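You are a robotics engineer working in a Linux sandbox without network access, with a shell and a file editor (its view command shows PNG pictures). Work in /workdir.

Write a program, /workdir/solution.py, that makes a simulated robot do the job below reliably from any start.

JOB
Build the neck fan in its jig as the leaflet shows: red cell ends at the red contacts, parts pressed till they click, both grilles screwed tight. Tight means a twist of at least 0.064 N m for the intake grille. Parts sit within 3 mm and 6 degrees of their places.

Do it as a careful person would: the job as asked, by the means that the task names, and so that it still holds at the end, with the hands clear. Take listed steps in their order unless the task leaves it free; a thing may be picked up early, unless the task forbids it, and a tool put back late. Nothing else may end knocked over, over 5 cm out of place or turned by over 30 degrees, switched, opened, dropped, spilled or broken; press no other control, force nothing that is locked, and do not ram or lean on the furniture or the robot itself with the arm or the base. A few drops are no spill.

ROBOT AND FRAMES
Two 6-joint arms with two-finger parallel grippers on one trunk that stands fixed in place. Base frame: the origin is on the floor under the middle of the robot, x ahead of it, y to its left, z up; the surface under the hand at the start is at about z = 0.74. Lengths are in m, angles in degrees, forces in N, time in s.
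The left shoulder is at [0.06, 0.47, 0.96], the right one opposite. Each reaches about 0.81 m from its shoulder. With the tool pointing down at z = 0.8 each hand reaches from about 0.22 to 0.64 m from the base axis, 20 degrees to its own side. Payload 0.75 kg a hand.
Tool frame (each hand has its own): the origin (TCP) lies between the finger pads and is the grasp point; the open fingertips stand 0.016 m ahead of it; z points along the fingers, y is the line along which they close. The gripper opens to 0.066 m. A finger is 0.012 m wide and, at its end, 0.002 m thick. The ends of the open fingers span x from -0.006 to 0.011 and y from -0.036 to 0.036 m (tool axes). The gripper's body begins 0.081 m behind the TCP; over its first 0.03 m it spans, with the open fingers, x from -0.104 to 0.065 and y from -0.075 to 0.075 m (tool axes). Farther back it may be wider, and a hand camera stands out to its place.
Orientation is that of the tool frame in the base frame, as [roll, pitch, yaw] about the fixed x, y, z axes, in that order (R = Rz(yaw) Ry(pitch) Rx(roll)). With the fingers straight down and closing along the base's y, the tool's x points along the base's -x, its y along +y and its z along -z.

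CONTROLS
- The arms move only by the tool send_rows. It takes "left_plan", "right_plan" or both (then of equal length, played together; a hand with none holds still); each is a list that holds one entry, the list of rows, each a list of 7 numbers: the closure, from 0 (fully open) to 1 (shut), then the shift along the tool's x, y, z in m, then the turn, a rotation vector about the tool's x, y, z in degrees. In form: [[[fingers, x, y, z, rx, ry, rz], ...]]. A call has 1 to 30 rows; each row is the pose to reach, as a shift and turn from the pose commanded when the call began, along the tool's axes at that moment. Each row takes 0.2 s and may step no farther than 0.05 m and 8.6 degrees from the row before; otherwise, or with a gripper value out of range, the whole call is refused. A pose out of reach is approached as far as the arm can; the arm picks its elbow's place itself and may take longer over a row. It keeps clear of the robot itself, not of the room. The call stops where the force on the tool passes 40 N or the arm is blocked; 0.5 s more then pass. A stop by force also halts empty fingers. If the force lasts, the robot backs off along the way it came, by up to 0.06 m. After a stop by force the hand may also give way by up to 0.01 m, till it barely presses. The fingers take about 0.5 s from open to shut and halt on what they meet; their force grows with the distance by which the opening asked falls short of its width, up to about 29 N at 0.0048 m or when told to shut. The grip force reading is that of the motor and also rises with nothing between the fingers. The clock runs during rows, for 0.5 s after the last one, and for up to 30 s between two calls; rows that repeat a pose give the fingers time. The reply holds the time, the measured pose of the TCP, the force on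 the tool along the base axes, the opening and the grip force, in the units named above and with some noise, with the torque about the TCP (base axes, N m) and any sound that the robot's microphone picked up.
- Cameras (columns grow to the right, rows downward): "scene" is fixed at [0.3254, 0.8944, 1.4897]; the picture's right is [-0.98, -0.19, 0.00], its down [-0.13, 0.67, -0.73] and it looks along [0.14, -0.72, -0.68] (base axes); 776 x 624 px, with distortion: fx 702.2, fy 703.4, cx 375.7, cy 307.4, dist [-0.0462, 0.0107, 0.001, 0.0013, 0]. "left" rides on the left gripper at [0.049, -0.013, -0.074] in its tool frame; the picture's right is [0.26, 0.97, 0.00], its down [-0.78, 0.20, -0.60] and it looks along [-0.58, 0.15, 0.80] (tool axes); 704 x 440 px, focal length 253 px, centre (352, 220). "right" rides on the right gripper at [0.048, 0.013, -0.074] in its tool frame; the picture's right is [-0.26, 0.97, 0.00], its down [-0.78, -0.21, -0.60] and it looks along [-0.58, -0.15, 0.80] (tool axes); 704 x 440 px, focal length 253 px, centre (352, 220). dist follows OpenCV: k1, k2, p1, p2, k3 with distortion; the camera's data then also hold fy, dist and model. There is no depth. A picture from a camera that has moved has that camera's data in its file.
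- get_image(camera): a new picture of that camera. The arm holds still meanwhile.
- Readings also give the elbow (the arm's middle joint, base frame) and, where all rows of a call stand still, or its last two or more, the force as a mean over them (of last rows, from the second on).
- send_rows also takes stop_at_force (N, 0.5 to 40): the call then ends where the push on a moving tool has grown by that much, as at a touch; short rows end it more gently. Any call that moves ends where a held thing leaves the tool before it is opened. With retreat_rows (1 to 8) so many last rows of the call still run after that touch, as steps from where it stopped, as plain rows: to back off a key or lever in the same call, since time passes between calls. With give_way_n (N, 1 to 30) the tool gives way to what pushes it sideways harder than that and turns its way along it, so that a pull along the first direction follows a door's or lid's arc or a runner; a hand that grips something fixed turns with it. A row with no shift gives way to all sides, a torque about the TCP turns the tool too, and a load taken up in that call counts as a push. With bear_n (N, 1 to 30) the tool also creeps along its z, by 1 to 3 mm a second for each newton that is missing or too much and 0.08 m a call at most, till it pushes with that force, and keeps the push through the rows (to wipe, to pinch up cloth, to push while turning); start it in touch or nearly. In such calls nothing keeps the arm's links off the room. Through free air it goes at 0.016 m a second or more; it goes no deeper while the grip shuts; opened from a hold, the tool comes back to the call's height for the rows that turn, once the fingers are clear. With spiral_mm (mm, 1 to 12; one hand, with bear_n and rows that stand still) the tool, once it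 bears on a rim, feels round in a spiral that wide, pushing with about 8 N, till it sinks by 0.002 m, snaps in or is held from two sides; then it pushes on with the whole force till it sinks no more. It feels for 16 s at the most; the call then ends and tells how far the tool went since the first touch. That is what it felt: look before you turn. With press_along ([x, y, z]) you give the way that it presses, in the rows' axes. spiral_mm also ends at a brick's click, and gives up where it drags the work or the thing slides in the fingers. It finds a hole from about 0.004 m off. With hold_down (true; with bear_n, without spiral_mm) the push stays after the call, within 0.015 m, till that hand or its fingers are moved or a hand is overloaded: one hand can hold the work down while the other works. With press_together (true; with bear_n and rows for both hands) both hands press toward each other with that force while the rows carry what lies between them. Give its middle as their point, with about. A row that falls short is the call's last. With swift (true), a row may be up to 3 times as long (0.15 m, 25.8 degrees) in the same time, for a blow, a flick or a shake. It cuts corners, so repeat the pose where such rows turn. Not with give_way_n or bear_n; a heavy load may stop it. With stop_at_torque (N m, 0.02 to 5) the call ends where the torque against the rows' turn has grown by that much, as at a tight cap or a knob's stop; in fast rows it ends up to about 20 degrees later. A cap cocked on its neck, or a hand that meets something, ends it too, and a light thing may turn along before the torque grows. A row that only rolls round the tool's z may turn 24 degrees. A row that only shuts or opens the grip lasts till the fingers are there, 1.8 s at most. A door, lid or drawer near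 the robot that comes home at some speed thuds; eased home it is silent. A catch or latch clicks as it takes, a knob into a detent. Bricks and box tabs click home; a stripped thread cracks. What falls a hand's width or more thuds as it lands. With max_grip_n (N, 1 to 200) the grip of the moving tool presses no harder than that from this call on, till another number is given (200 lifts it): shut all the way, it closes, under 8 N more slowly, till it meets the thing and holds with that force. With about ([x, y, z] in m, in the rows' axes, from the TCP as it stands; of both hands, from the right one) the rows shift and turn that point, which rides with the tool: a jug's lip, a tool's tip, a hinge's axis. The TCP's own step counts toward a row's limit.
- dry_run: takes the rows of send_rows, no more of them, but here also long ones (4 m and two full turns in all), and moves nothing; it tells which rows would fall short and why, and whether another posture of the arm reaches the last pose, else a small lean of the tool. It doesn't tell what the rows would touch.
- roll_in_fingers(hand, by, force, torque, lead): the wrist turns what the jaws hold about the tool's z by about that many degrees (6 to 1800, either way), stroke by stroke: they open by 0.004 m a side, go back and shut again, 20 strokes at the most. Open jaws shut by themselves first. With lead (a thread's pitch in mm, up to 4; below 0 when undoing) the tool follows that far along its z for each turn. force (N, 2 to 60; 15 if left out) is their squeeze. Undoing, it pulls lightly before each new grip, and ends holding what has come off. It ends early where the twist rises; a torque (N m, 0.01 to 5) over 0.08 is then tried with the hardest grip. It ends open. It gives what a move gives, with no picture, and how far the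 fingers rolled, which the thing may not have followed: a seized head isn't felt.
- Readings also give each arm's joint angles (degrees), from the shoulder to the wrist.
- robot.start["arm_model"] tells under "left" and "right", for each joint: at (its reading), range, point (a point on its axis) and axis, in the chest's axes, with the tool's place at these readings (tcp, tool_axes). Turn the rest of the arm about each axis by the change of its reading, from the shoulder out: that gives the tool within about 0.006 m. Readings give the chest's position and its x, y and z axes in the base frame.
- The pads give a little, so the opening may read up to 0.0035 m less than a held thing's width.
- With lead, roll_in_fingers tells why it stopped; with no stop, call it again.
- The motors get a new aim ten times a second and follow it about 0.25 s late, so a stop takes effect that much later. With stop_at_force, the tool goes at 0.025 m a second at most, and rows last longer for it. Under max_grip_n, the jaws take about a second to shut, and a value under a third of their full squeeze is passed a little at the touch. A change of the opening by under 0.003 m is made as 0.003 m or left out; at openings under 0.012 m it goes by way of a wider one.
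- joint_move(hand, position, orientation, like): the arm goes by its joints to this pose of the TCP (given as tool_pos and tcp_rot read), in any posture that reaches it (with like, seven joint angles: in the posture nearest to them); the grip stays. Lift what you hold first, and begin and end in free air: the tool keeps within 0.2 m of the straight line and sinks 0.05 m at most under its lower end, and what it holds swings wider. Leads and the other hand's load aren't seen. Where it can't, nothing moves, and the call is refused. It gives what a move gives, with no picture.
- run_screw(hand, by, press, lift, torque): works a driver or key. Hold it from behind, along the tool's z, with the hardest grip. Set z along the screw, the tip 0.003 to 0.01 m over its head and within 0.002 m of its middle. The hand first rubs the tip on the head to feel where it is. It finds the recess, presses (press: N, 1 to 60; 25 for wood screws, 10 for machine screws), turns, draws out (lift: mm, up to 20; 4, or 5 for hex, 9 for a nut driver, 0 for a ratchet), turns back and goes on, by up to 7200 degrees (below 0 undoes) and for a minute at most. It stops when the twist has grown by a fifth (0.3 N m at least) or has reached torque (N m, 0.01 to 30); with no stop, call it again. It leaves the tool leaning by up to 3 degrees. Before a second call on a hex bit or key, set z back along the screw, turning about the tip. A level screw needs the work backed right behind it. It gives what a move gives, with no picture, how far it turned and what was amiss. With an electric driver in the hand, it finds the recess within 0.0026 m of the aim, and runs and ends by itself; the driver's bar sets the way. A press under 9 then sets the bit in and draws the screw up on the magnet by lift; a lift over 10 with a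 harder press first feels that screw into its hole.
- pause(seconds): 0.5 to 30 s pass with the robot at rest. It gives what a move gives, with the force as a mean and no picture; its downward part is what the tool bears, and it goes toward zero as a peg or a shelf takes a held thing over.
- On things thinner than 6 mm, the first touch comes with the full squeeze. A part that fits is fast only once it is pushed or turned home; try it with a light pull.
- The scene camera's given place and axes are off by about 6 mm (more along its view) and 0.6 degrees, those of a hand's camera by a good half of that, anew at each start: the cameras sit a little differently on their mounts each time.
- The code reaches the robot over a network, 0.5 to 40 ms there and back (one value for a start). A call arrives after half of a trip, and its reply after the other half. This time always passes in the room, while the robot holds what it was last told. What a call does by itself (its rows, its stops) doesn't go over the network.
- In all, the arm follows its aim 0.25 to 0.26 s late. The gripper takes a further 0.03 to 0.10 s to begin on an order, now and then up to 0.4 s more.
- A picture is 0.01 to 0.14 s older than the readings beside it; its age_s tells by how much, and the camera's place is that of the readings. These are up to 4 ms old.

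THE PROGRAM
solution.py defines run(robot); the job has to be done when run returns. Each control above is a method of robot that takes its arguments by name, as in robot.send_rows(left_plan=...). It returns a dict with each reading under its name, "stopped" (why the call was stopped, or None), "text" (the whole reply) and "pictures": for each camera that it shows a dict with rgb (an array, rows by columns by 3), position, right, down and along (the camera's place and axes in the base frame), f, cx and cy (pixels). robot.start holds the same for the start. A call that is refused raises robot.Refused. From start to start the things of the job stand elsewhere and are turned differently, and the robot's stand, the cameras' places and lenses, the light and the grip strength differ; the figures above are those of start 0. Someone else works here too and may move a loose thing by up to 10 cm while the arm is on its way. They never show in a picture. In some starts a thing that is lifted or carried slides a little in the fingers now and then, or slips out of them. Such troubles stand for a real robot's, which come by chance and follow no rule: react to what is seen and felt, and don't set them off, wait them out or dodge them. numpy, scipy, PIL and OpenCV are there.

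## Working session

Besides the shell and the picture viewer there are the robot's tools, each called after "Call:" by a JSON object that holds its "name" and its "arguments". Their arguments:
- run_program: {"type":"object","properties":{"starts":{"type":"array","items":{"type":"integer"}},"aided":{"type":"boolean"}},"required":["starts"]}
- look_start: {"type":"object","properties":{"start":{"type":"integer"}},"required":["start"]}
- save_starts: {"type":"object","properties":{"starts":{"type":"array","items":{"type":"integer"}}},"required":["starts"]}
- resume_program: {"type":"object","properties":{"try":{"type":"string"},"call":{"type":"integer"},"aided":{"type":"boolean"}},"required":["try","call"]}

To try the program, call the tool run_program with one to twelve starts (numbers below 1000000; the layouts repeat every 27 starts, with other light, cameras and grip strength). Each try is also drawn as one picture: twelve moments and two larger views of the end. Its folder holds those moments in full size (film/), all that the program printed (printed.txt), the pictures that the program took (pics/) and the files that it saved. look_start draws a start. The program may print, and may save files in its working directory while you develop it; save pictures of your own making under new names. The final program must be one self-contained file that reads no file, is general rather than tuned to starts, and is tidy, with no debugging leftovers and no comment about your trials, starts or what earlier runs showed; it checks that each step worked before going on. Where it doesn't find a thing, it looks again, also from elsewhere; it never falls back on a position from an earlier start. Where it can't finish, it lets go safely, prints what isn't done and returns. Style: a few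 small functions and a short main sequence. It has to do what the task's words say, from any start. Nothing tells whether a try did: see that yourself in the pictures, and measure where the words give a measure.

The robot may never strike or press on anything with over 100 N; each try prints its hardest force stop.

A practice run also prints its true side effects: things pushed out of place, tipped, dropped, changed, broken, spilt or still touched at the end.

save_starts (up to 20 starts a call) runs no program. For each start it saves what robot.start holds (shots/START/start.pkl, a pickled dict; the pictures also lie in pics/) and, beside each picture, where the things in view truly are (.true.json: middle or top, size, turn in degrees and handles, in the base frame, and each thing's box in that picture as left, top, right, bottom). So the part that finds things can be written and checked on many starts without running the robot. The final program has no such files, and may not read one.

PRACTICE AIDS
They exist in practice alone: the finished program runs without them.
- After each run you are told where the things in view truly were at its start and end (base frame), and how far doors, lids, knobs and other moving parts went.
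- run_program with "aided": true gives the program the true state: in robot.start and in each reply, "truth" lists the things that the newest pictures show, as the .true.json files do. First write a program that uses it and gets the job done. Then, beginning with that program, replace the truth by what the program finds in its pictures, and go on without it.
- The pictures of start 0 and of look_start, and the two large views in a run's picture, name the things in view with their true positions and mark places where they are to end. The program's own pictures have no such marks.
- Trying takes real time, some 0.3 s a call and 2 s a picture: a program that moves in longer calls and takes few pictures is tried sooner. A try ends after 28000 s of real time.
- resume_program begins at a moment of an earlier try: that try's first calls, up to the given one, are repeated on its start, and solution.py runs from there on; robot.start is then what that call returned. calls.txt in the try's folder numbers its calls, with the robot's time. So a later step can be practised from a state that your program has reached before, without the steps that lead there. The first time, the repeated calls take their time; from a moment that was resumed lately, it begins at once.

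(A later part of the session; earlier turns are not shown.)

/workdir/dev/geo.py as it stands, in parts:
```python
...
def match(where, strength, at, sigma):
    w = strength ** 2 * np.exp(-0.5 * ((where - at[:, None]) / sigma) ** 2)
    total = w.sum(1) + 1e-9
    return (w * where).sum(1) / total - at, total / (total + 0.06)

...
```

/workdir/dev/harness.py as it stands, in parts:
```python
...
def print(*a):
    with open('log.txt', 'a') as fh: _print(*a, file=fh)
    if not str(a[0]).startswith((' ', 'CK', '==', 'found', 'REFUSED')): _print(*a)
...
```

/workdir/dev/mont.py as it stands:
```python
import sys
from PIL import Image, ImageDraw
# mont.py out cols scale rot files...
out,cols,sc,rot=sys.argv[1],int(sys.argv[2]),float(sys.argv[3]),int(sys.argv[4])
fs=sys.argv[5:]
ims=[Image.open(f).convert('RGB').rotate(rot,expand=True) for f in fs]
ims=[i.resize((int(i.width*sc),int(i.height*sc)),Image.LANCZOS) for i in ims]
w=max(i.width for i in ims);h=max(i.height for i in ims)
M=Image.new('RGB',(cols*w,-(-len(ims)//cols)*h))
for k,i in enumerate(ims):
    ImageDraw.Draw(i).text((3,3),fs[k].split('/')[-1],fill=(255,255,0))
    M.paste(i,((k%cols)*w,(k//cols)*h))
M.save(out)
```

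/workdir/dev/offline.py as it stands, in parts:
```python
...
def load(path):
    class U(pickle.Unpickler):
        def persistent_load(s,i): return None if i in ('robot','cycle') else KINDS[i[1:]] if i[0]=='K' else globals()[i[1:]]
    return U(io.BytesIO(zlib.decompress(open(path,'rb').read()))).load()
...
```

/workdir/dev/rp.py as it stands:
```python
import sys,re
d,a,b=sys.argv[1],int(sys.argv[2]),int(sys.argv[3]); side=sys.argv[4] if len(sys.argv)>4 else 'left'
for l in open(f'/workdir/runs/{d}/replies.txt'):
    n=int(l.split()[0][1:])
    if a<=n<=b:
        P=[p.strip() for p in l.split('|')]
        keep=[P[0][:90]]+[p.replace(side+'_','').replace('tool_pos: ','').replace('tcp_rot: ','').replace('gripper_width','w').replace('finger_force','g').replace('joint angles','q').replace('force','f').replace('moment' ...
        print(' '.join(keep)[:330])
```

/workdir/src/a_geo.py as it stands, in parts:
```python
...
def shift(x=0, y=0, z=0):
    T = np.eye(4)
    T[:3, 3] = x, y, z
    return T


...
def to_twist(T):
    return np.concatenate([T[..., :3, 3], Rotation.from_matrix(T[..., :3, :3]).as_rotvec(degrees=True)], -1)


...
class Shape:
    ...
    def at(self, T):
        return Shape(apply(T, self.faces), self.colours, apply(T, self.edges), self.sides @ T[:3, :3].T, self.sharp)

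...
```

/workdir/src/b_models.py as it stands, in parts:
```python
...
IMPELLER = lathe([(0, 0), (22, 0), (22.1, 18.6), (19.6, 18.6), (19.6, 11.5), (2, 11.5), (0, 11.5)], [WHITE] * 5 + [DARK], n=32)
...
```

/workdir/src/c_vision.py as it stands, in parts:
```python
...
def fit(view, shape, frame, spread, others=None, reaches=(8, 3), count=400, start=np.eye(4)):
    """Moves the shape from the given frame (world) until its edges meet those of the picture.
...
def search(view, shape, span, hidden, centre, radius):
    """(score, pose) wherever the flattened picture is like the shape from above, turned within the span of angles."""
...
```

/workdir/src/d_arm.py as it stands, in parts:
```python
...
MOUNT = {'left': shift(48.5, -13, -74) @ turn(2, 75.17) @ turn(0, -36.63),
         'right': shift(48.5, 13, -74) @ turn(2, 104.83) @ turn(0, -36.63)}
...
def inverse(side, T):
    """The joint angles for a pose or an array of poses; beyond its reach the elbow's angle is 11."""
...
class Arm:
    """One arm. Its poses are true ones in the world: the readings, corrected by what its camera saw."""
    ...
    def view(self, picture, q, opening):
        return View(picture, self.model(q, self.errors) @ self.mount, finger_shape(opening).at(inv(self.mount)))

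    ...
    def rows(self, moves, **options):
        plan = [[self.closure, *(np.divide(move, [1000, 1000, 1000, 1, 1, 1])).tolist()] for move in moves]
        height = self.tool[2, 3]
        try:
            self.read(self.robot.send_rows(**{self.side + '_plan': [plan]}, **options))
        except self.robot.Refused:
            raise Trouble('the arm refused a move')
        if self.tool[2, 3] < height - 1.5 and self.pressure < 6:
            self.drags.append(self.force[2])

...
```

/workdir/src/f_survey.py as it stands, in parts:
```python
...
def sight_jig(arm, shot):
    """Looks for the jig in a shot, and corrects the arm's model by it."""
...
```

View /workdir/v/a.png

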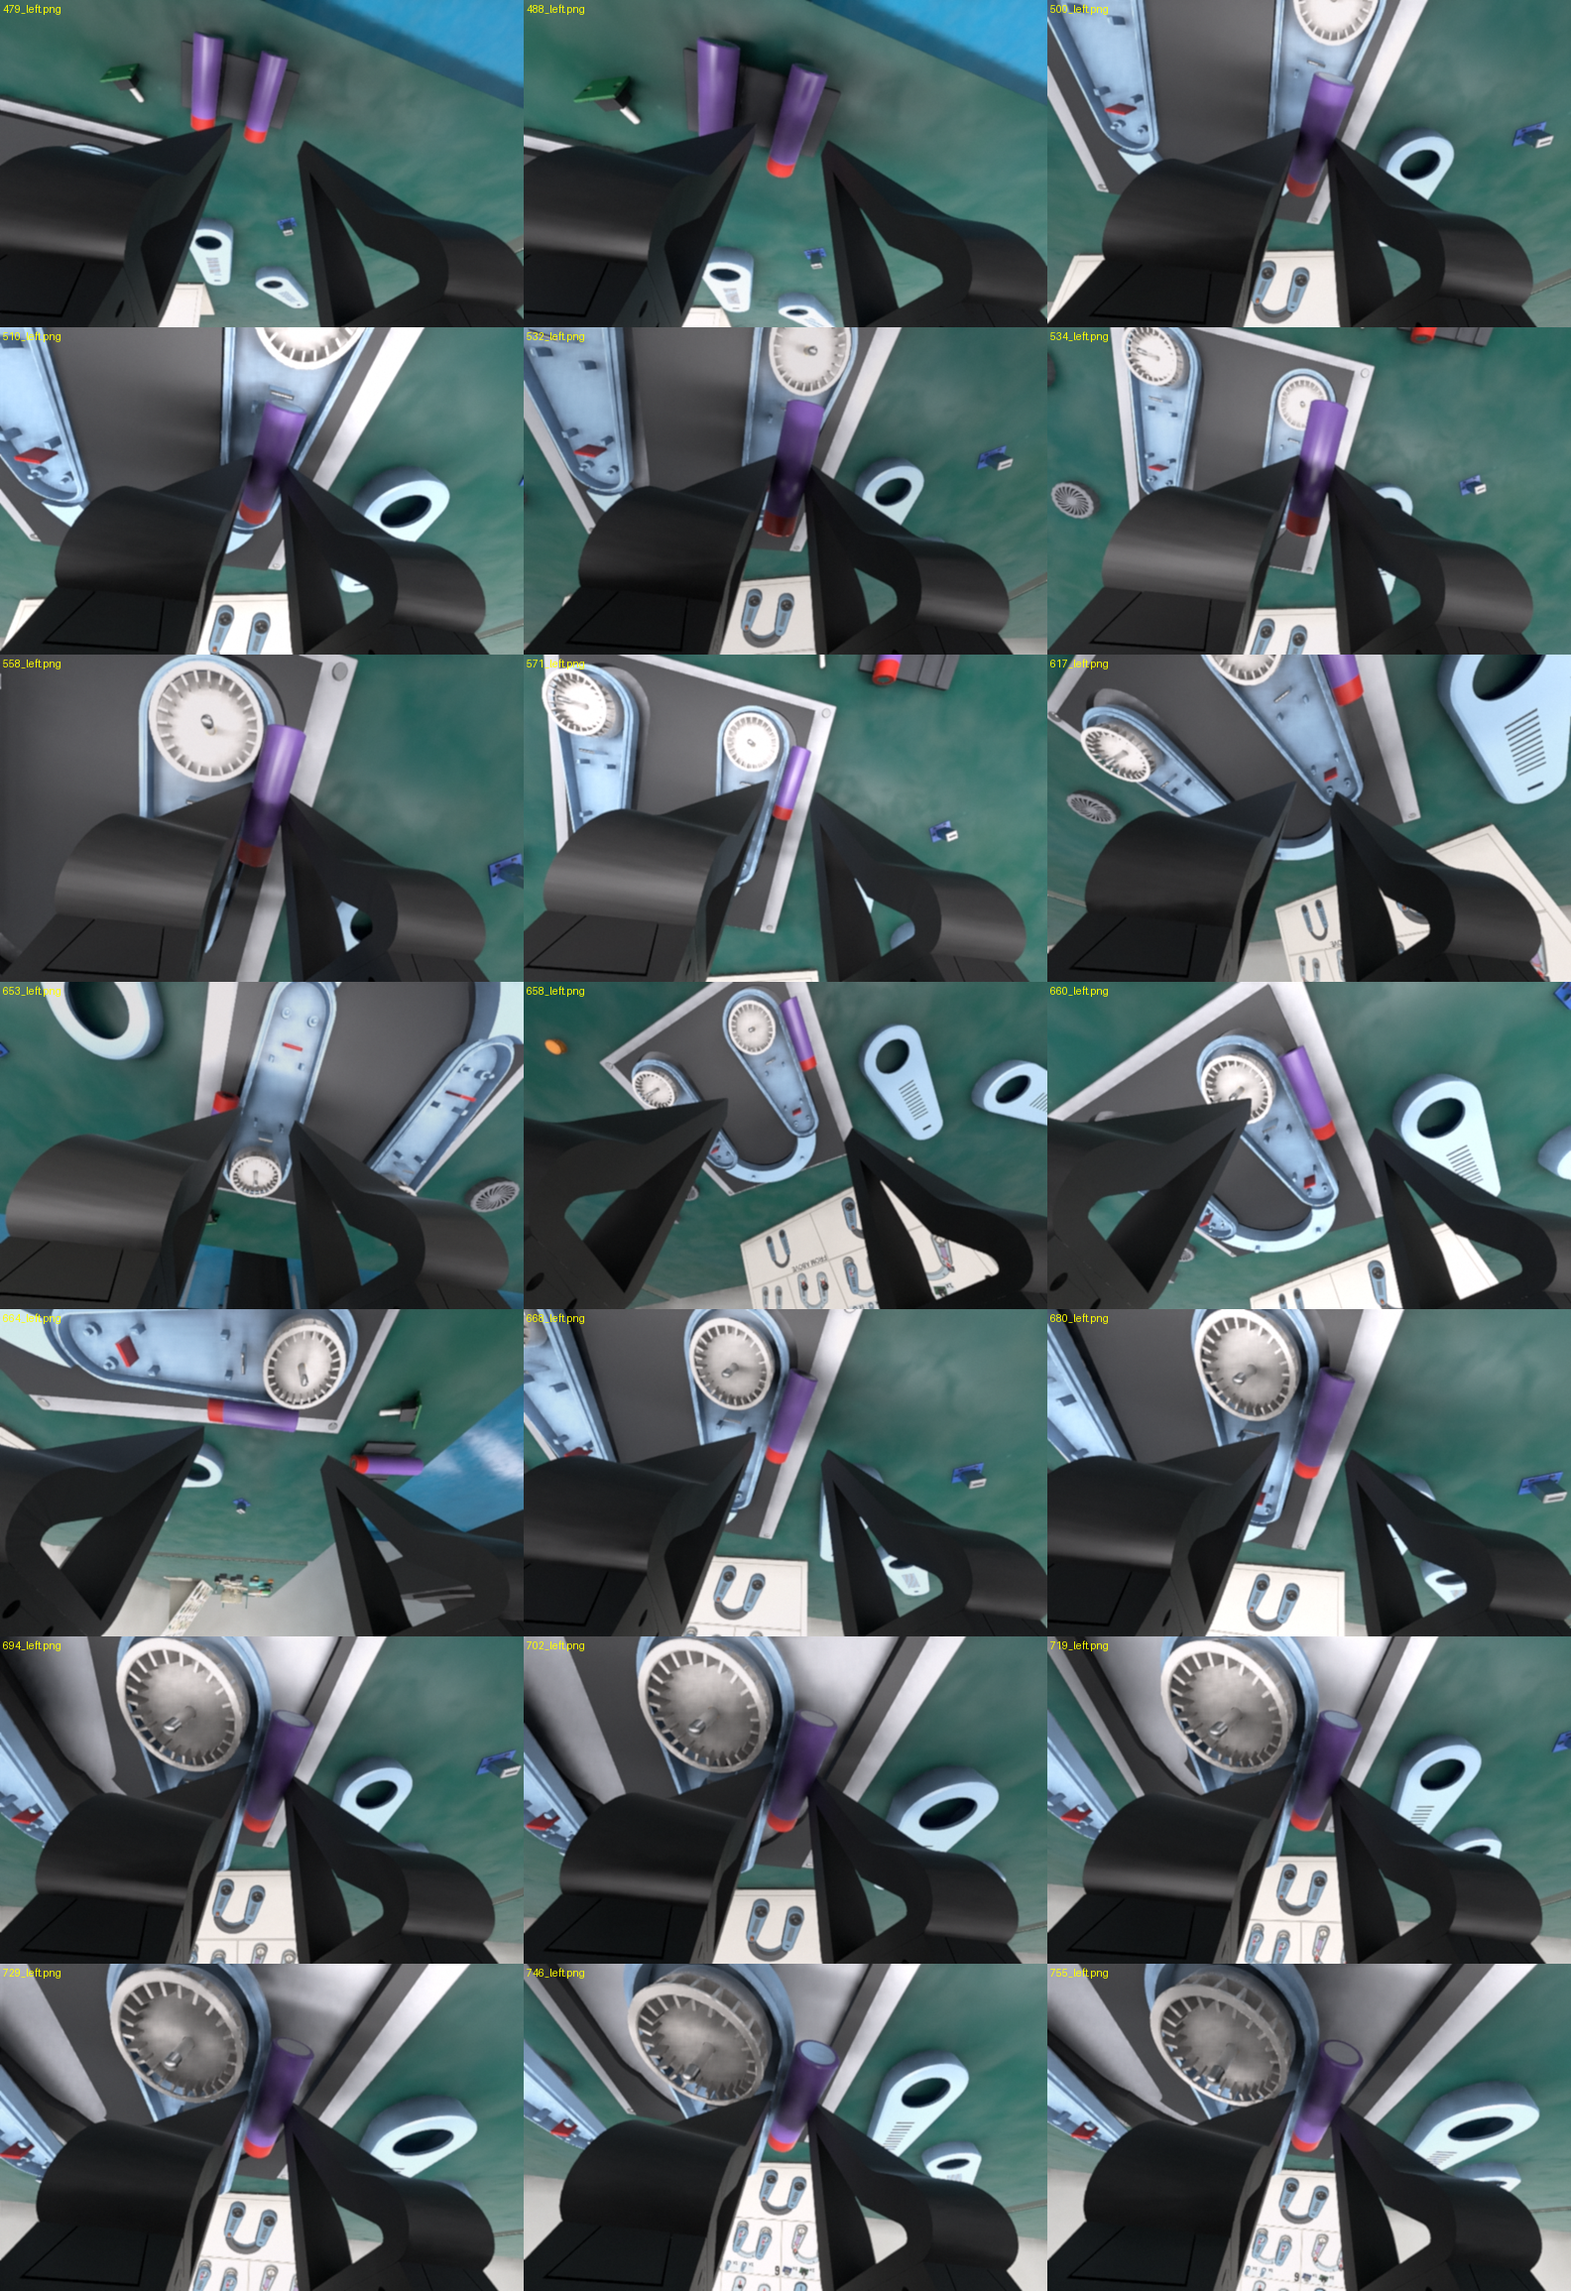

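```bash
cd /workdir; python - <<'EOF'
import json,numpy as np,solution as S
from numpy.linalg import inv
np.set_printoptions(precision=1,suppress=True,linewidth=200)
for n in (488,500,510,532,534,558,571,617,653,680):
    j=json.load(open(f'runs/064_start230/pics/{n}_left.json'))
    C=np.eye(4); C[:3,:3]=np.array([j['right'],j['down'],j['along']]).T; C[:3,3]=np.array(j['position'])*1000-[0,0,740]
    T=C@inv(S.MOUNT['left'])
    print(n,'tip',(T@S.TIP)[:3,3]-[469.5,70,0],'z',T[:3,2]*100,'y',T[:3,1]*100,'q',S.inverse('left',T))
EOF
sed -n 486,530p runs/064_start230/calls.txt | awk '{printf "%s:%s ", $1, $2}'; python dev/mont.py v/a.png 2 1.2 0 runs/064_start230/pics/{510,532}_left.png
```

```text
488 tip [-111.4  193.7   29.7] z [  4.   -2.6 -99.9] y [-10.4  99.4  -3. ] q [ 34.4  21.3 119.5  -0.1  36.6  40.5]
500 tip [65.7 66.8 72.2] z [   1.3   -0.7 -100. ] y [-5.6 99.8 -0.8] q [34.9 56.6 42.4 -0.1 80.2 38.1]
510 tip [69.5 62.9 36.7] z [  5.6  -0.6 -99.8] y [ -3.3 100.   -0.7] q [35.5 58.4 45.8 -1.7 73.  37.9]
532 tip [54.2 58.1 77.2] z [  1.2   4.2 -99.9] y [-1.7 99.9  4.2] q [37.1 57.2 40.3 -2.3 83.4 38.3]
534 tip [ 43.1  73.3 124.9] z [-25.6  -9.3 -96.2] y [-2.4 99.6 -9. ] q [ 31.   68.1  11.3  13.1 110.3  35.2]
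558 tip [28.6 90.1 17. ] z [-35.1  -6.7 -93.4] y [-4.8 99.7 -5.4] q [29.7 68.3 32.8 13.5 95.  31.2]
571 tip [ 30.7  88.8 100.3] z [-34.1  -7.6 -93.7] y [-4.5 99.7 -6.4] q [ 29.7  63.4  26.5  14.1 105.2  33.5]
617 tip [68.3 65.4 76.7] z [  8.8 -10.  -99.1] y [66.7 74.5 -1.6] q [34.3 50.  54.6  2.  68.  -8.1]
653 tip [67.2 66.6 72.5] z [ 13.7  -0.8 -99. ] y [  5.4 -99.8   1.5] q [  36.8   49.2   57.1   -4.7   67.1 -138.5]
680 tip [29.9 94.4 45.1] z [ 13.5 -10.5 -98.5] y [  1.2  99.4 -10.4] q [34.4 40.7 79.3  0.8 50.2 33.7]
486:652.0 487:652.0 488:658.8 489:658.8 490:665.6 491:666.6 492:667.5 493:668.4 494:669.3 495:670.2 496:671.2 497:672.1 498:673.0 499:673.9 500:674.9 501:675.8 502:676.7 503:677.6 504:678.5 505:679.7 506:681.6 507:682.7 508:684.0 509:685.1 510:686.3 511:687.4 512:687.4 513:688.6 514:689.7 515:690.6 516:691.6 517:692.6 518:693.5 519:694.4 520:695.3 521:696.2 522:697.6 523:699.1 524:704.4 525:704.4 526:705.7 527:706.6 528:707.5 529:708.4 530:709.3 
```

View /workdir/v/a.png

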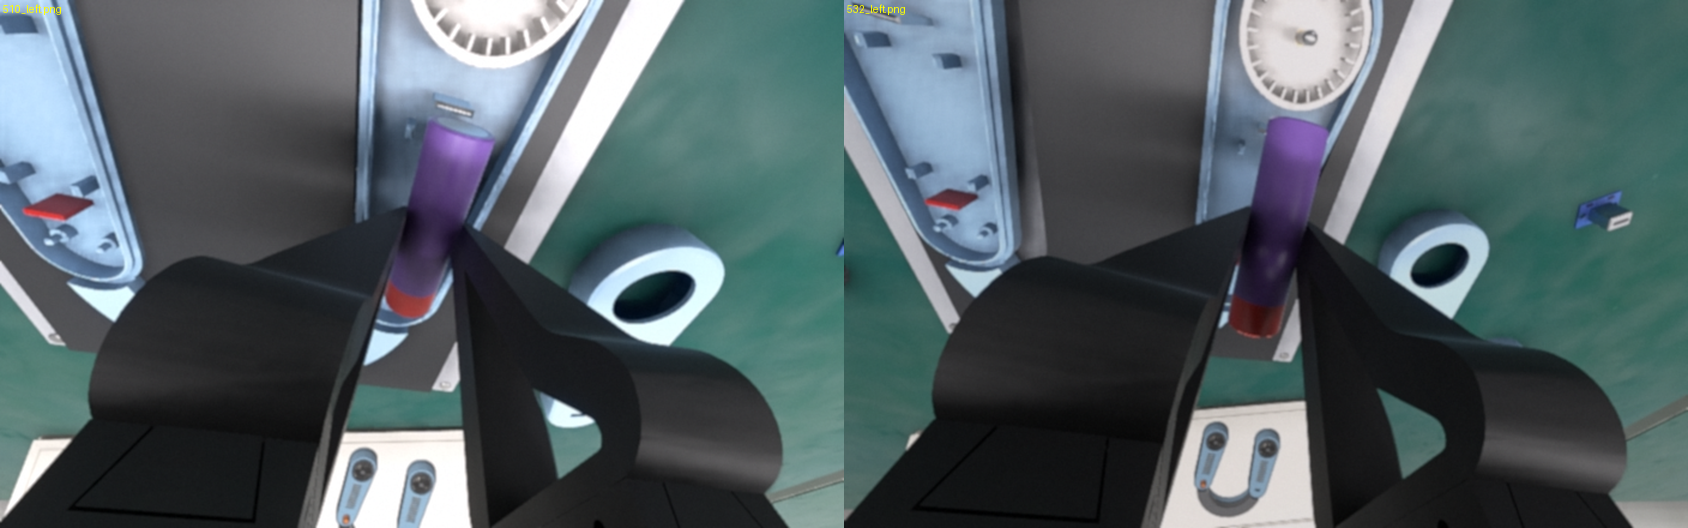

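```bash
cd /workdir; cat > /tmp/t1.py <<'EOF'
import json,numpy as np,solution as S,collections,sys
from PIL import Image
from numpy.linalg import inv
from scipy.spatial.transform import Rotation as R
np.set_printoptions(precision=1,suppress=True,linewidth=200)
def shot(run,name,opening=66):
    side=name.split('_')[1]
    j=json.load(open(f'runs/{run}/pics/{name}.json'))
    C=np.eye(4); C[:3,:3]=R.from_matrix(np.array([j['right'],j['down'],j['along']]).T).as_matrix(); C[:3,3]=np.array(j['position'])*1000-[0,0,740]
    j['rgb']=np.array(Image.open(f'runs/{run}/pics/{name}.png').convert('RGB'))
    return j,S.inverse(side,C@inv(S.MOUNT[side])),opening
class Rob:
    start={f'{s}_{k}':v for s in('left','right') for k,v in dict(tool_pos=[.3,.1,1],tcp_rot=[180,0,180],gripper_width=.066,force=[0,0,0],moment=[0,0,0]).items()}|{'text':''}
_fit=S.fit
def calib(run,names,stand=None):
    arm=S.Arm(Rob,names[0].split('_')[1],collections.Counter())
    if stand is not None: arm.stand=stand
    for n in names:
        qs=[]
        def f(*a,**k):
            r=_fit(*a,**k); qs.append((round(float(r[1]),2),S.to_twist(r[0]))); return r
        S.fit=f; S.sight_jig(arm,shot(run,n)); S.fit=_fit
        print(n,len(arm.sightings),*qs)
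    return arm
if __name__=='__main__':
    L=calib('064_start238',[f'{n:03d}_left' for n in (5,8,11,14,17)])
    calib('064_start238',[f'{n:03d}_right' for n in (23,27,31)],L.stand)
    L=calib('064_start230',[f'{n:03d}_left' for n in (5,8,11,14,17)])
    for n,w in ((500,17),(532,17),(534,17),(571,25),(617,25),(658,66),(660,66)):
        v=L.view(*shot('064_start230',f'{n}_left',w))
        J,qj,_=S.fit(v,S.JIG,np.eye(4),[4,4,4,1,1,1],S.SHELL,(14,6,3),900)
        sh=S.SHELL+S.IMPELLER.at(S.shift(0,66,12.8))+S.IMPELLER.at(S.shift(0,-66,12.8))
        F,q,_=max((S.fit(v,sh,J@S.shift(x,y,z),[6,6,4,2,2,3],None,(14,6,3),900) for x in(-8,0,8) for y in(-8,0,8) for z in (0,6)),key=lambda r:r[1])
        F0,q0,_=S.fit(v,sh,np.eye(4),S.SHELL_DOUBT,S.JIG,(10,4,3),900)
        print(n,'jig',round(qj,2),S.to_twist(J),'shell',round(q,2),S.to_twist(inv(J)@F),'narrow',round(q0,2),S.to_twist(inv(J)@F0))
EOF
PYTHONPATH=/workdir python /tmp/t1.py
```

```text
Traceback (most recent call last):
  File "/tmp/t1.py", line 1, in <module>
    import json,numpy as np,solution as S,collections,sys
  File "/workdir/solution.py", line 10, in <module>
    import cv2
ModuleNotFoundError: No module named 'cv2'
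```

```bash
cd /workdir; for f in runs/054_start*/log.txt runs/060_start188/log.txt; do awk -v f=$f '/^==/{on=($2=="cell" && $4=="FINAL"); if(on) printf "\n%s %s:", substr(f,10,8), $3} on&&/^  (touch|spiral)/{sub(/\] \[.*/,"]"); printf " %s", $0} on&&/^  press/{printf " press %s", $NF} on&&/^  lies/{printf " %s",$0} on&&/^cell/{printf " %s",$0}' $f; done | tr -s ' ' | cut -c1-260
```

```text
start117 left: touch [-0.09 -0.83 9.78] spiral [-0.44 -1.02 5.97] touch [ 1.34 -0.78 4.75] spiral [ 0.97 -0.41 -0.64] press True
start117 left: touch [ 1.08 -1.36 6.17] spiral [ 1.37 -1.36 0.54] press True
start134 left: touch [ 0.86 -0.51 5.45] spiral [ 1.17 -0.18 0.05] press True
start134 left: cell: it slipped out of the fingers
start134 left: touch [ 0.72 -0.48 6.65] spiral [ 0.56 -0.29 0.09] press True
start164 left: touch [ 0.34 -0.51 6.82] spiral [ 0.51 -0.54 1.52] press True
start164 left: touch [ 0.46 -0.81 6.57] spiral [ 0.41 -0.38 1.04] press True
start183 left: touch [ 0.67 -1.49 5.42] spiral [ 0.46 -1.47 0.12] press True
start183 left: cell: it slipped out of the fingers cell: no hand can take it to its place cell: no hand can take it to its place cell: no hand can take it to its place cell: no hand can take it to its place cell: no hand can take it to its place cell: no hand 
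start184 left: touch [ 0.67 -0.58 4.82] spiral [ 0.24 -0.38 0.42] press True
start184 left: touch [ 0.67 -0.52 5.46] spiral [ 1.39 -0.62 0.34] press True
start185 left: touch [1. 0.34 4.68] spiral [ 0.8 0.29 -0.68] press True
start185 left: touch [ 0.08 -0.42 5.55] spiral [ 0.28 -0.6 0.3 ] press True
start186 left: touch [ 1.4 -0.93 5.98] spiral [ 1.12 -0.73 1.25] press True
start186 left: touch [ 0.69 -0.88 6.06] spiral [ 0.63 -0.66 -0.27] press True
start187 left: touch [ 1.1 -1.06 4.77] spiral [ 1.07 -0.96 0.19] press True
start187 right: touch [0.56 0.88 6.22] spiral [ 0.41 0.74 -0.01] press True
start188 left: touch [0.94 0.05 6.05] spiral [0.57 0.1 0.34] press True
start188 left: touch [ 0.31 -0.97 5.74] spiral [ 0.17 -1.08 0.97] press True
start189 left: touch [ 0.06 -0.11 6.3 ] spiral [ 1.48 -0.59 1.11] press True
start189 left: touch [ 0.21 -0.36 5.89] spiral [ 0.12 -0.21 1.35] press True
start190 left: touch [ 1.05 -0.82 6.15] spiral [ 0.63 -0.5 1.25] press True
start190 right: touch [-0.83 0.46 9.71] spiral [-0.42 0.8 5.43] spiral [-1.94 0.1 4.62] touch [ 0.95 1.05 39.83] spiral [-5.07 -5.29 10.88] spiral [-2.07 -1.64 0.58] press True
start191 left: touch [ 0.45 -0.71 5.98] spiral [ 0.12 -0.36 1.44] press True
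start191 left: touch [-0.08 -0.69 6.97] spiral [ 0.22 -0.73 1.06] press True
start188 left: touch [ 0.62 -0.03 6.21] spiral [ 0.68 -0.09 0.51] press True
start188 left: touch [ 0.35 -0.31 7.94] spiral [ 0.52 -0.99 2.66] press True
```

```bash
cd /workdir; cp /tmp/t1.py dev/t1.py; sed -i '1i import sys; sys.path.insert(0,"/workdir")' dev/t1.py; python dev/t1.py; grep -n -A32 "^== cell right FINAL" runs/054_start190/log.txt | cut -c1-230
```

```text
005_left 1 (0.09, array([ 3.5,  1.1, 21.5,  2.1,  0.4,  1.3])) (0.77, array([100.1,  57.1,  -2.8,  -0.1,  -0.6,  -0.1]))
008_left 2 (0.82, array([ 0.4, -0.8,  0.5,  0.1,  0.1,  0.1])) (0.82, array([ 0.4, -0.8,  0.5,  0. ,  0.1,  0.1])) (0.35, array([107.6,  -0.7,   1. ,  -0.7,  -0.1, 180. ]))
011_left 3 (0.77, array([-2.3,  1.9,  0.3,  0.4,  0.3, -0.3])) (0.78, array([-2.3,  1.8,  0.2,  0.4,  0.2, -0.2])) (0.32, array([133.8,   1.7,   1.5,  -0.6,  -1.4, 179.9]))
014_left 4 (0.74, array([ 0.6, -0.9, -0.1,  0.4, -0.1,  0.1])) (0.74, array([ 0.6, -0.9, -0.1,  0.4, -0.1,  0. ]))
017_left 5 (0.8, array([ 1.1,  0.1, -0.1, -0.2,  0. ,  0.1])) (0.8, array([ 1.1,  0.1, -0.1, -0.2,  0. ,  0.1])) (0.3, array([102.7,  -0.7,  -0.6,  -0.6,  -1.5, 180. ]))
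023_right 1 (0.8, array([ 1.5,  4.2, -5.9,  0.7,  1.4, -0.7])) (0.8, array([ 1.5,  4.2, -5.9,  0.7,  1.4, -0.7])) (0.31, array([111.9,   2.8,  -9.5,   2.5,  -1.7, 179.4]))
027_right 1 (0.66, array([-4.4,  2.5,  3.7,  0.4,  0.4,  0.3]))
031_right 1 (0.69, array([ 0.5, -0.8,  1.9,  0. ,  0.1, -0. ]))
005_left 1 (0.26, array([12.6, -6.2, 15.3,  1.9, -0.1,  2.8])) (0.79, array([56.7, -1. ,  9.4, -2.5, -0.9,  2.5])) (0.26, array([ 165.4,    3.4,    9.9,    0.2,   -3.7, -177.5]))
008_left 2 (0.83, array([-1.7, -1.2, -1.7, -0.3,  0.1,  0. ])) (0.83, array([-1.7, -1.2, -1.7, -0.3,  0.1,  0. ])) (0.33, array([ 104.1,   -0.6,   -1.5,    0.5,   -1.4, -180. ]))
011_left 3 (0.8, array([-2.1, -2.8, -0.3,  0. ,  0.4, -0.1])) (0.81, array([-2.1, -2.8, -0.3,  0.1,  0.4, -0.1])) (0.31, array([133.7,  -2.6,  -0.2,   0.4,  -0.5, 180. ]))
014_left 4 (0.76, array([-0.5,  1.7,  0.5, -0.1, -0.1,  0. ])) (0.76, array([-0.5,  1.7,  0.5, -0.1, -0.1,  0. ])) (0.27, array([104.3,   1.1,   3.9,  -3.7,   1.1, 179.5]))
017_left 5 (0.77, array([ 2.9, -3.7,  0.4,  0. , -0. ,  0.4])) (0.77, array([ 2.9, -3.7,  0.5,  0. , -0. ,  0.4])) (0.34, array([ 105.6,   -9.2,   -5.8,    0.7,   -2.5, -179.5]))
500 jig 0.89 [ 0.2  2.1 -2.1 -0.4 -0.3 -0.1] shell 0.51 [ 0.7  0.4  1.4  0.5  0.3 -0. ] narrow 0.44 [ 0.5  0.4  1.6  0.4  0.4 -0.1]
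532 jig 0.86 [ 2.   1.6 -1.6  0.4  0.4  0.2] shell 0.4 [-6.4 -1.2  7.8  0.2 -1.6 -3.2] narrow 0.24 [-1.8 -0.9  7.   0.1 -0.1 -1. ]
534 jig 0.77 [ 5.3 -1.3 -1.2  0.1  0.3  0.2] shell 0.62 [-3.  -0.9  7.3  0.4  0.  -4.1] narrow 0.53 [-2.9 -1.1  6.4  0.4 -0.3 -3.8]
571 jig 0.77 [ 1.7  2.1 -3.   0.   0.1  0.2] shell 0.7 [ 4.5 -6.5  7.6  0.3 -0.   1.4] narrow 0.3 [ 0.5 -6.2  2.3  1.3  1.1 -0.8]
617 jig 0.49 [ 1.9  8.5 -7.2 -0.   0.7 -0.2] shell 0.76 [-9.6 -5.7  0.6  1.4  1.2  1.6] narrow 0.29 [-1.7 -6.4  4.7  0.6 -0.4  1.6]
658 jig 0.76 [ 1.3  0.1 -1.1 -0.  -0.2  0. ] shell 0.76 [ 2.8 -4.4  7.6  0.3  0.2  1.4] narrow 0.75 [ 2.8 -4.5  7.4  0.3  0.1  1.4]
660 jig 0.78 [ 0.6  0.9 -0.  -1.4  1.2  0.1] shell 0.69 [ 2.5 -4.5  6.   1.3 -1.2  1.2] narrow 0.69 [ 2.5 -4.5  5.8  1.3 -1.3  1.2]
178:== cell right FINAL [ 67.9 -66. ] from [-107.05   22.62    9.1 ] lean 8.0 8.0 width 18.2 t 523.1 cost 0.68 tilts [0. 0.]
179-  sight 0.79 0.81 [-1.33  1.16  0.7  -0.06  0.34  0.09]
180-    snap 29
181-   lower 20.02 1.0/10.0/0 0.4/6.6/0 3.8/0.6/0 1.0/0.7/-0 drag 2.0
182-  sight 0.77 0.81 [-0.12  0.14  0.3   0.    1.14 -0.24]
183-    snap 30
184-   lower 0.5 0.9/10.2/-1 0.9/7.4/0 1.2/5.3/0 1.2/2.1/-1 1.2/0.6/-1 0.4/0.2/-0 drag 1.3
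185-  closed 16.8 18.2 32.8 [-0.21 -0.07  0.44]
186-  load 0.44 [-0.26  0.02  0.62 -0.08 -0.68  0.13] wide 0.44 [-0.33  0.01  0.75 -0.36 -0.84  0.12] 16.8
187-  shell 0.64 [-0.3   1.32  0.94 -0.01  0.35  0.07] [0.12 0.09 0.28]
188-    snap 31
189-   lower 19 2.4/7.9/1 0.4/4.4/-0 1.5/3.1/-0 2.0/2.7/0 2.5/-2.6/0 drag 0.5
190-  load 0.39 [ 0.77  0.04 -1.13  0.22  1.45 -1.32] wide 0.4 [ 5.46  0.67 -5.31  0.52 -0.23 -2.3 ] 16.8
191-  shell 0.63 [ 0.2   1.09  0.18  0.2   0.08 -0.01] [0.09 0.06 0.17]
192-    snap 32
193-   lower 13.5 3.3/5.2/0 0.8/4.4/-0 1.1/4.3/1 0.4/1.1/0 0.2/0.6/1 drag 0.8
194-   lower -5 0.2/19.1/1 0.6/18.4/3 0.8/15.1/4 1.0/14.7/6 drag 0.9
195-  touch [-0.83  0.46  9.71] [-6.9 -4.8  6.4]
196-  spiral [-0.42  0.8   5.43] [-3.5 -4.8  7.5]
197-  spiral [-1.94  0.1   4.62] [17.   7.7  6.9]
198-  ease [17.  6.  6.] [-2. -7.  4.] [ 1. -1.  0.] [ 0.1  -0.15 -0.19] moved [0.73 0.48 0.16] [-0.23 -0.91  0.58]
199-  load 0.53 [-1.29 -0.2  -2.03  0.04 -7.04  1.05] wide 0.62 [-0.16 -0.04 -2.84 -0.3  -8.06  0.9 ] 16.8
200-  shell 0.66 [-0.33  0.04  0.74 -0.11  0.13 -0.31] [0.11 0.08 0.23]
201-    snap 33
202-   lower 19 1.9/13.8/1 0.8/10.1/-0 0.5/12.3/1 2.4/13.8/1 0.3/8.5/0 0.7/5.8/1 0.6/4.8/2 2.9/15.1/4 4.4/20.8/5 drag 1.8
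203-  load 0.54 [ 0.39  0.2   1.08 -0.01  0.7  -0.17] wide 0.54 [ 0.33  0.2   1.2  -0.16  0.59 -0.16] 16.8
204-  shell 0.69 [ 1.32  2.03 -0.34  0.07 -0.02 -0.1 ] [0.12 0.07 0.19]
205-    snap 34
206-   lower 13.5 1.4/26.3/5 drag 1.8
207-   lower -5 1.4/44.8/5 drag 1.8
208-  touch [ 0.95  1.05 39.83] [-23.2 -21.9   6.8]
209-  spiral [-5.07 -5.29 10.88] [-7.  -6.8  0.9]
210-    [ 539 heard: snap ]
```

```bash
cd /workdir; cat runs/054_start*/log.txt runs/060_start188/log.txt | python -c "
import sys,re,collections,numpy as np
D=collections.defaultdict(list)
for l in sys.stdin:
    if l.startswith('=='): n=re.match(r'== (.*?) (left|right)',l).group(1)
    if l.startswith('  touch'):
        v=[float(x) for x in re.search(r'\[(.*?)\]',l).group(1).split()]; D[n].append((v[2],np.hypot(*v[:2])))
for n,v in D.items(): v=np.array(v); print(n,np.sort(v[:,0]).round(0).astype(int).tolist(),'aside max',v[:,1].max().round(1))
"; python dev/rp.py 054_start190 520 539 right | cut -c1-200 | sed 's/send_rows//' | awk 'NR%2==0'; grep -A12 -m1 "touch.*9.78" runs/054_start117/log.txt | cut -c1-200; grep -h "^  load" runs/054_start*/log.txt | python -c "
import sys,re
for l in sys.stdin:
    a=re.findall(r'\[(.*?)\]',l); q=float(l.split()[1]); b=float(re.search(r'wide (\S+)',l).group(1))
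    v=[float(x) for x in a[1 if b>q+.08 else 0].split()]
    if abs(v[4])>5: print(q,b,v,l.split()[-1])
"
```

```text
motor [-1, -1, 0, 0, 0, 0, 0, 0, 0, 0, 0, 0, 0, 0, 0, 0, 0, 1, 7, 7, 8, 8, 28, 30] aside max 4.1
impeller [-1, -1, -1, -1, 0, 0, 0, 0, 0, 0, 0, 0, 0, 0, 0, 0, 0, 2, 13, 17, 18, 18, 18, 19, 19] aside max 2.6
cell [5, 5, 5, 5, 5, 5, 5, 6, 6, 6, 6, 6, 6, 6, 6, 6, 6, 6, 6, 7, 7, 7, 7, 8, 10, 10, 40] aside max 1.7
switch board [-1, -1, 0, 0, 0, 0, 1, 2, 2, 3, 4, 4] aside max 2.3
charge board [-1, 0, 1, 1, 2, 4, 4, 4, 4, 4, 5, 5] aside max 3.2
socket cover [1, 1, 1, 1, 1, 1, 1, 1, 2, 2, 4, 5] aside max 1.9
button cover [0, 1, 1, 1, 1, 2, 2, 2, 3, 4, 4, 4] aside max 1.8
grille [0, 1, 1, 1, 1, 1, 1, 1, 1, 1, 1, 2, 2, 2, 2, 2, 2, 2, 2, 2, 2, 2, 3, 3] aside max 2.3
pad [0, 0, 1, 1, 1, 1, 2, 2, 5, 5, 6] aside max 2.2
button [0, 1, 1, 1, 1, 1, 2, 2, 2, 5, 7] aside max 2.0
#521  [] t: 745.6 [0.4857, -0.041, 0.7794] [176.2, 11.2, -177.0] f: [0.4, -1.5, 3.1] m: [0.1, -0.15, -0.19] w: 0.0168 g: 32.1 q: [46.8, 56.9, 0.0, 52.3, -5.7, 60.2, 45.8]
#523  [] t: 748.9 [0.485, -0.0421, 0.7817] [176.7, 10.8, -176.9] f: [8.9, 7.0, -5.6] m: [0.2, -0.25, -0.17] w: 0.0168 g: 31.7 q: [46.8, 56.9, 0.0, 51.9, -5.7, 61.3, 45.7]
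#525 get_image [('camera', 'right')] taken
#527  [] t: 764.7 [0.4879, -0.0416, 0.8079] [176.9, 0.0, -177.7] f: [-7.9, -6.9, 1.1] m: [0.07, -0.01, 0.07] w: 0.0168 g: 32.4 q: [44.3, 66.5, 0.0, 26.9, 2.3, 84.6, 41.7]
#529  [] t: 767.0 [0.4888, -0.0424, 0.8024] [177.1, 0.1, -177.8] f: [-7.7, -7.0, 0.8] m: [0.06, -0.01, 0.05] w: 0.0168 g: 31.7 q: [44.2, 66.8, 0.0, 27.2, 2.2, 83.9, 41.8]
#531  [] t: 768.9 [0.4901, -0.0406, 0.8062] [176.5, 0.4, -177.9] f: [-10.0, -8.7, 2.1] m: [-0.04, 0.02, 0.06] w: 0.0168 g: 32.0 q: [44.2, 66.8, 0.0, 26.7, 2.4, 84.0, 41.8]
#533  [] t: 770.7 [0.489, -0.0418, 0.7981] [176.8, 0.0, -178.1] f: [-5.4, -4.2, 3.2] m: [-0.03, 0.01, 0.03] w: 0.0168 g: 31.8 q: [44.2, 67.1, 0.0, 27.6, 2.4, 83.2, 42.0]
#535  [] t: 772.9 [0.4896, -0.0396, 0.8075] [176.2, 0.2, -178.0] f: [-18.3, -18.3, 6.0] m: [-0.02, -0.06, -0.02] w: 0.0168 g: 31.9 q: [44.2, 66.6, 0.0, 26.8, 2.8, 83.9, 41.9]
#537 get_image [('camera', 'right')] taken
#539  [('spiral_mm', 3), ('bear_n', 11), ('press_along', [-0.0036412609803485253, [0.4883, -0.0419, 0.7741] [175.9, 1.4, -178.2] f: [-6.4, -6.1, 0.7] m: [0.02, 0.04, 0.07] w: 0.0168 g: 32.0 q
  touch [-0.09 -0.83  9.78] [-3.8  2.8  6.5]
  spiral [-0.44 -1.02  5.97] [ 1.4 -0.6  3.5]
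  ease [ 1. -1.  0.] [0.04 0.02 0.04] moved [-0.1  0.  -0. ] [0. 0. 0.]
  load 0.75 [-0.71  0.02 -1.18 -0.05 -8.34 -0.99] wide 0.75 [-0.75  0.06 -1.15 -0.06 -8.63 -0.93] 16.8
  shell 0.76 [ 0.44  0.25  0.24  0.25  0.17 -0.11] [0.16 0.1  0.37]
    snap 27
   lower 19 2.7/6.2/-0 0.4/1.8/-1 0.8/-0.7/-0 drag -0.4
  load 0.62 [-1.22 -0.02 -0.2  -0.16 -9.61 -0.61] wide 0.63 [ -1.42   0.07   0.16  -0.65 -10.26  -0.51] 16.8
  shell 0.69 [ 0.32  0.59 -0.27  0.06  0.06 -0.15] [0.14 0.09 0.21]
    snap 28
   lower 13.5 0.1/4.3/-0 0.8/2.7/-0 2.4/0.5/1 0.5/2.8/1 1.6/2.7/1 2.0/0.8/1 0.9/-1.1/0 0.8/-1.4/1 0.7/-4.1/0 drag 0.4
   lower -5 0.7/14.4/0 0.2/11.4/1 0.3/11.4/1 0.4/11.3/2 0.7/10.5/4 1.5/9.8/6 drag 0.8
  touch [ 1.34 -0.78  4.75] [-0.6 -0.4  6.5]
0.75 0.75 [-0.71, 0.02, -1.18, -0.05, -8.34, -0.99] 16.8
0.62 0.63 [-1.22, -0.02, -0.2, -0.16, -9.61, -0.61] 16.8
0.48 0.49 [-2.0, 0.6, -1.31, -0.8, -7.83, -0.74] 40.8
0.65 0.66 [1.08, 1.01, -0.83, 2.03, -5.4, -0.18] 12.8
0.5 0.52 [-0.13, 0.02, 0.2, -1.39, -7.78, 0.2] 12.6
0.42 0.76 [-4.81, -0.51, 3.56, 1.49, -16.86, 2.81] 21.9
0.53 0.62 [-0.16, -0.04, -2.84, -0.3, -8.06, 0.9] 16.8
0.58 0.69 [-1.25, -0.25, 2.01, -1.36, -6.1, -0.35] 10.9
```

```bash
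cd /workdir; P=runs/064_start242/pics; F=$(ls $P | grep png | sort -n | tail -34 | head -30); python dev/mont.py v/a.png 5 0.5 0 $(for f in $F; do echo $P/$f; done)
```

```text
(no output)
```

View /workdir/v/a.png

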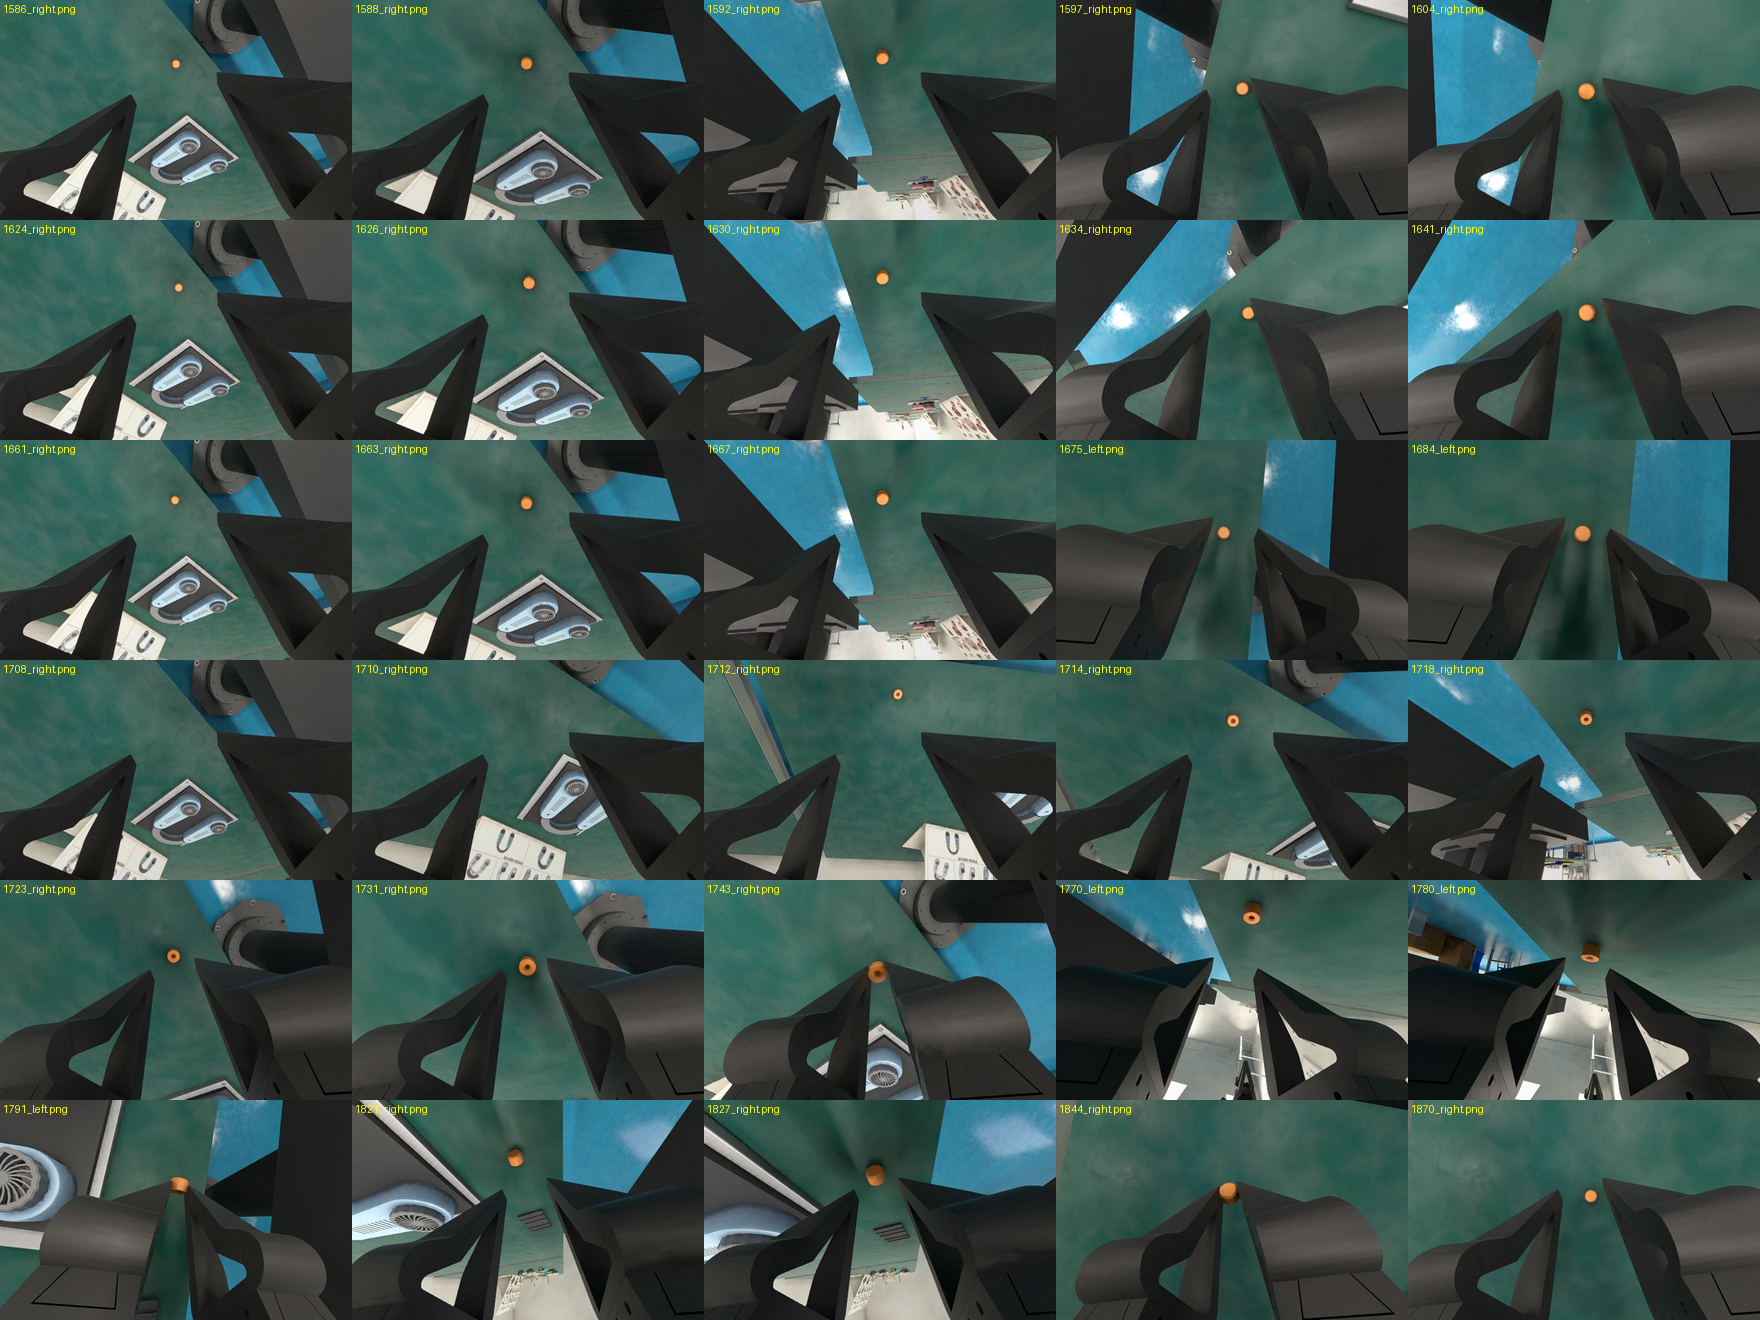

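```bash
cd /workdir; python - <<'EOF'
import json,numpy as np,solution as S,glob
from numpy.linalg import inv
np.set_printoptions(precision=1,suppress=True,linewidth=200)
for n in (1597,1604,1634,1641,1675,1684,1723,1731,1770,1780,1821,1827):
    f=glob.glob(f'runs/064_start242/pics/{n}_*.json')[0]; side=f.split('_')[-1][:-5]; j=json.load(open(f))
    C=np.eye(4); C[:3,:3]=np.array([j['right'],j['down'],j['along']]).T; C[:3,3]=np.array(j['position'])*1000-[0,0,740]
    T=C@inv(S.MOUNT[side])
    print(n,side,'tip',(T@S.TIP)[:3,3],'z',T[:3,2]*100,'q',S.inverse(side,T))
EOF
grep -h "  closer" runs/05[0-7]*/log.txt | tr -d '[]' | awk '$2>0.05 {printf "%s z=%s r=%s,%s | ", $2,$5,$6,$7}' | fold -w 220
```

```text
1597 right tip [ 293.7 -151.6   59.9] z [-20.7  27.4 -93.9] q [ 42.5  22.2 113.1  28.2  46.3  78.8]
1604 right tip [ 296.8 -154.    18.7] z [-19.8  29.8 -93.4] q [ 41.5  27.8 114.7  33.8  39.6  70.9]
1634 right tip [ 288.5 -155.    61.8] z [-43.2   0.6 -90.2] q [43.9 32.9 94.8 18.6 71.9 55.4]
1641 right tip [ 294.1 -154.2   15.7] z [-42.3   3.  -90.6] q [43.2 38.4 95.3 20.1 65.2 51.5]
1675 left tip [ 284.2 -164.1   52.4] z [ -2.9 -61.  -79.2] q [ 65.2  54.1  60.7  29.9  34.5 122.5]
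1684 left tip [ 287.  -170.9   14.3] z [ -2.4 -63.  -77.6] q [ 65.1  59.4  58.7  34.3  30.6 118.3]
1723 right tip [ 297.9 -316.4   61.5] z [ -1.5 -13.  -99.1] q [ 37.4  10.  129.9  -7.6  45.5 -28.3]
1731 right tip [ 300.2 -316.3   16.4] z [  0.3 -10.9 -99.4] q [ 36.8  17.4 131.8  -9.   34.8 -26.9]
1770 left tip [ 286.1 -120.8   46.9] z [-20.7 -66.3 -71.9] q [ 59.   50.7  71.4  54.9  39.3 -91.3]
1780 left tip [ 288.9 -125.5    8.3] z [-20.2 -67.5 -70.9] q [ 59.   56.1  69.3  59.8  37.1 -97.7]
1821 right tip [286.5 124.4  57. ] z [  4.   40.4 -91.4] q [ 66.9  51.7  58.3   9.5  47.4 -30.9]
1827 right tip [293.3 131.8  21.4] z [  4.7  43.2 -90.1] q [ 66.4  56.2  57.3  11.1  42.4 -33.4]
0.32 z=-2.07 r=-1.1,-0.13 | 0.38 z=13.54 r=2.35,1.21 | 0.15 z=8.03 r=-1.81,1.41 | 0.14 z=9.92 r=-0.8,-0.68 | 0.14 z=9.88 r=-0.92,-0.9 | 0.14 z=9.55 r=-1.87,-0.98 | 0.12 z=9.64 r=-1.,-0.65 | 0.13 z=9.79 r=-0.73,-1. | 0.13
 z=9.53 r=-1.49,-0.74 | 0.12 z=9.25 r=-0.82,-0.52 | 0.12 z=9.51 r=-0.39,-0.43 | 0.13 z=9.21 r=-1.27,-0.51 | 0.14 z=9.41 r=-1.68,-0.28 | 0.14 z=9.7 r=-1.56,-0.9 | 0.14 z=9.89 r=-1.09,-0.83 | 0.28 z=-2.73 r=0.1,-1.32 | 0.1
9 z=-1.6 r=-0.08,-0.26 | 0.14 z=0.01 r=-0.25,0.49 | 0.33 z=1.23 r=-0.73,0.57 | 0.4 z=0.25 r=-0.37,-0.41 | 0.14 z=7.93 r=-1.02,1.54 | 0.29 z=-0.49 r=0.55,-0.38 | 0.13 z=12.36 r=11.18,90.01 | 0.13 z=11.74 r=-117.93,23.45 |
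 0.2 z=0.9 r=1.37,0.16 | 0.37 z=13.64 r=174.,45.68 | 
```

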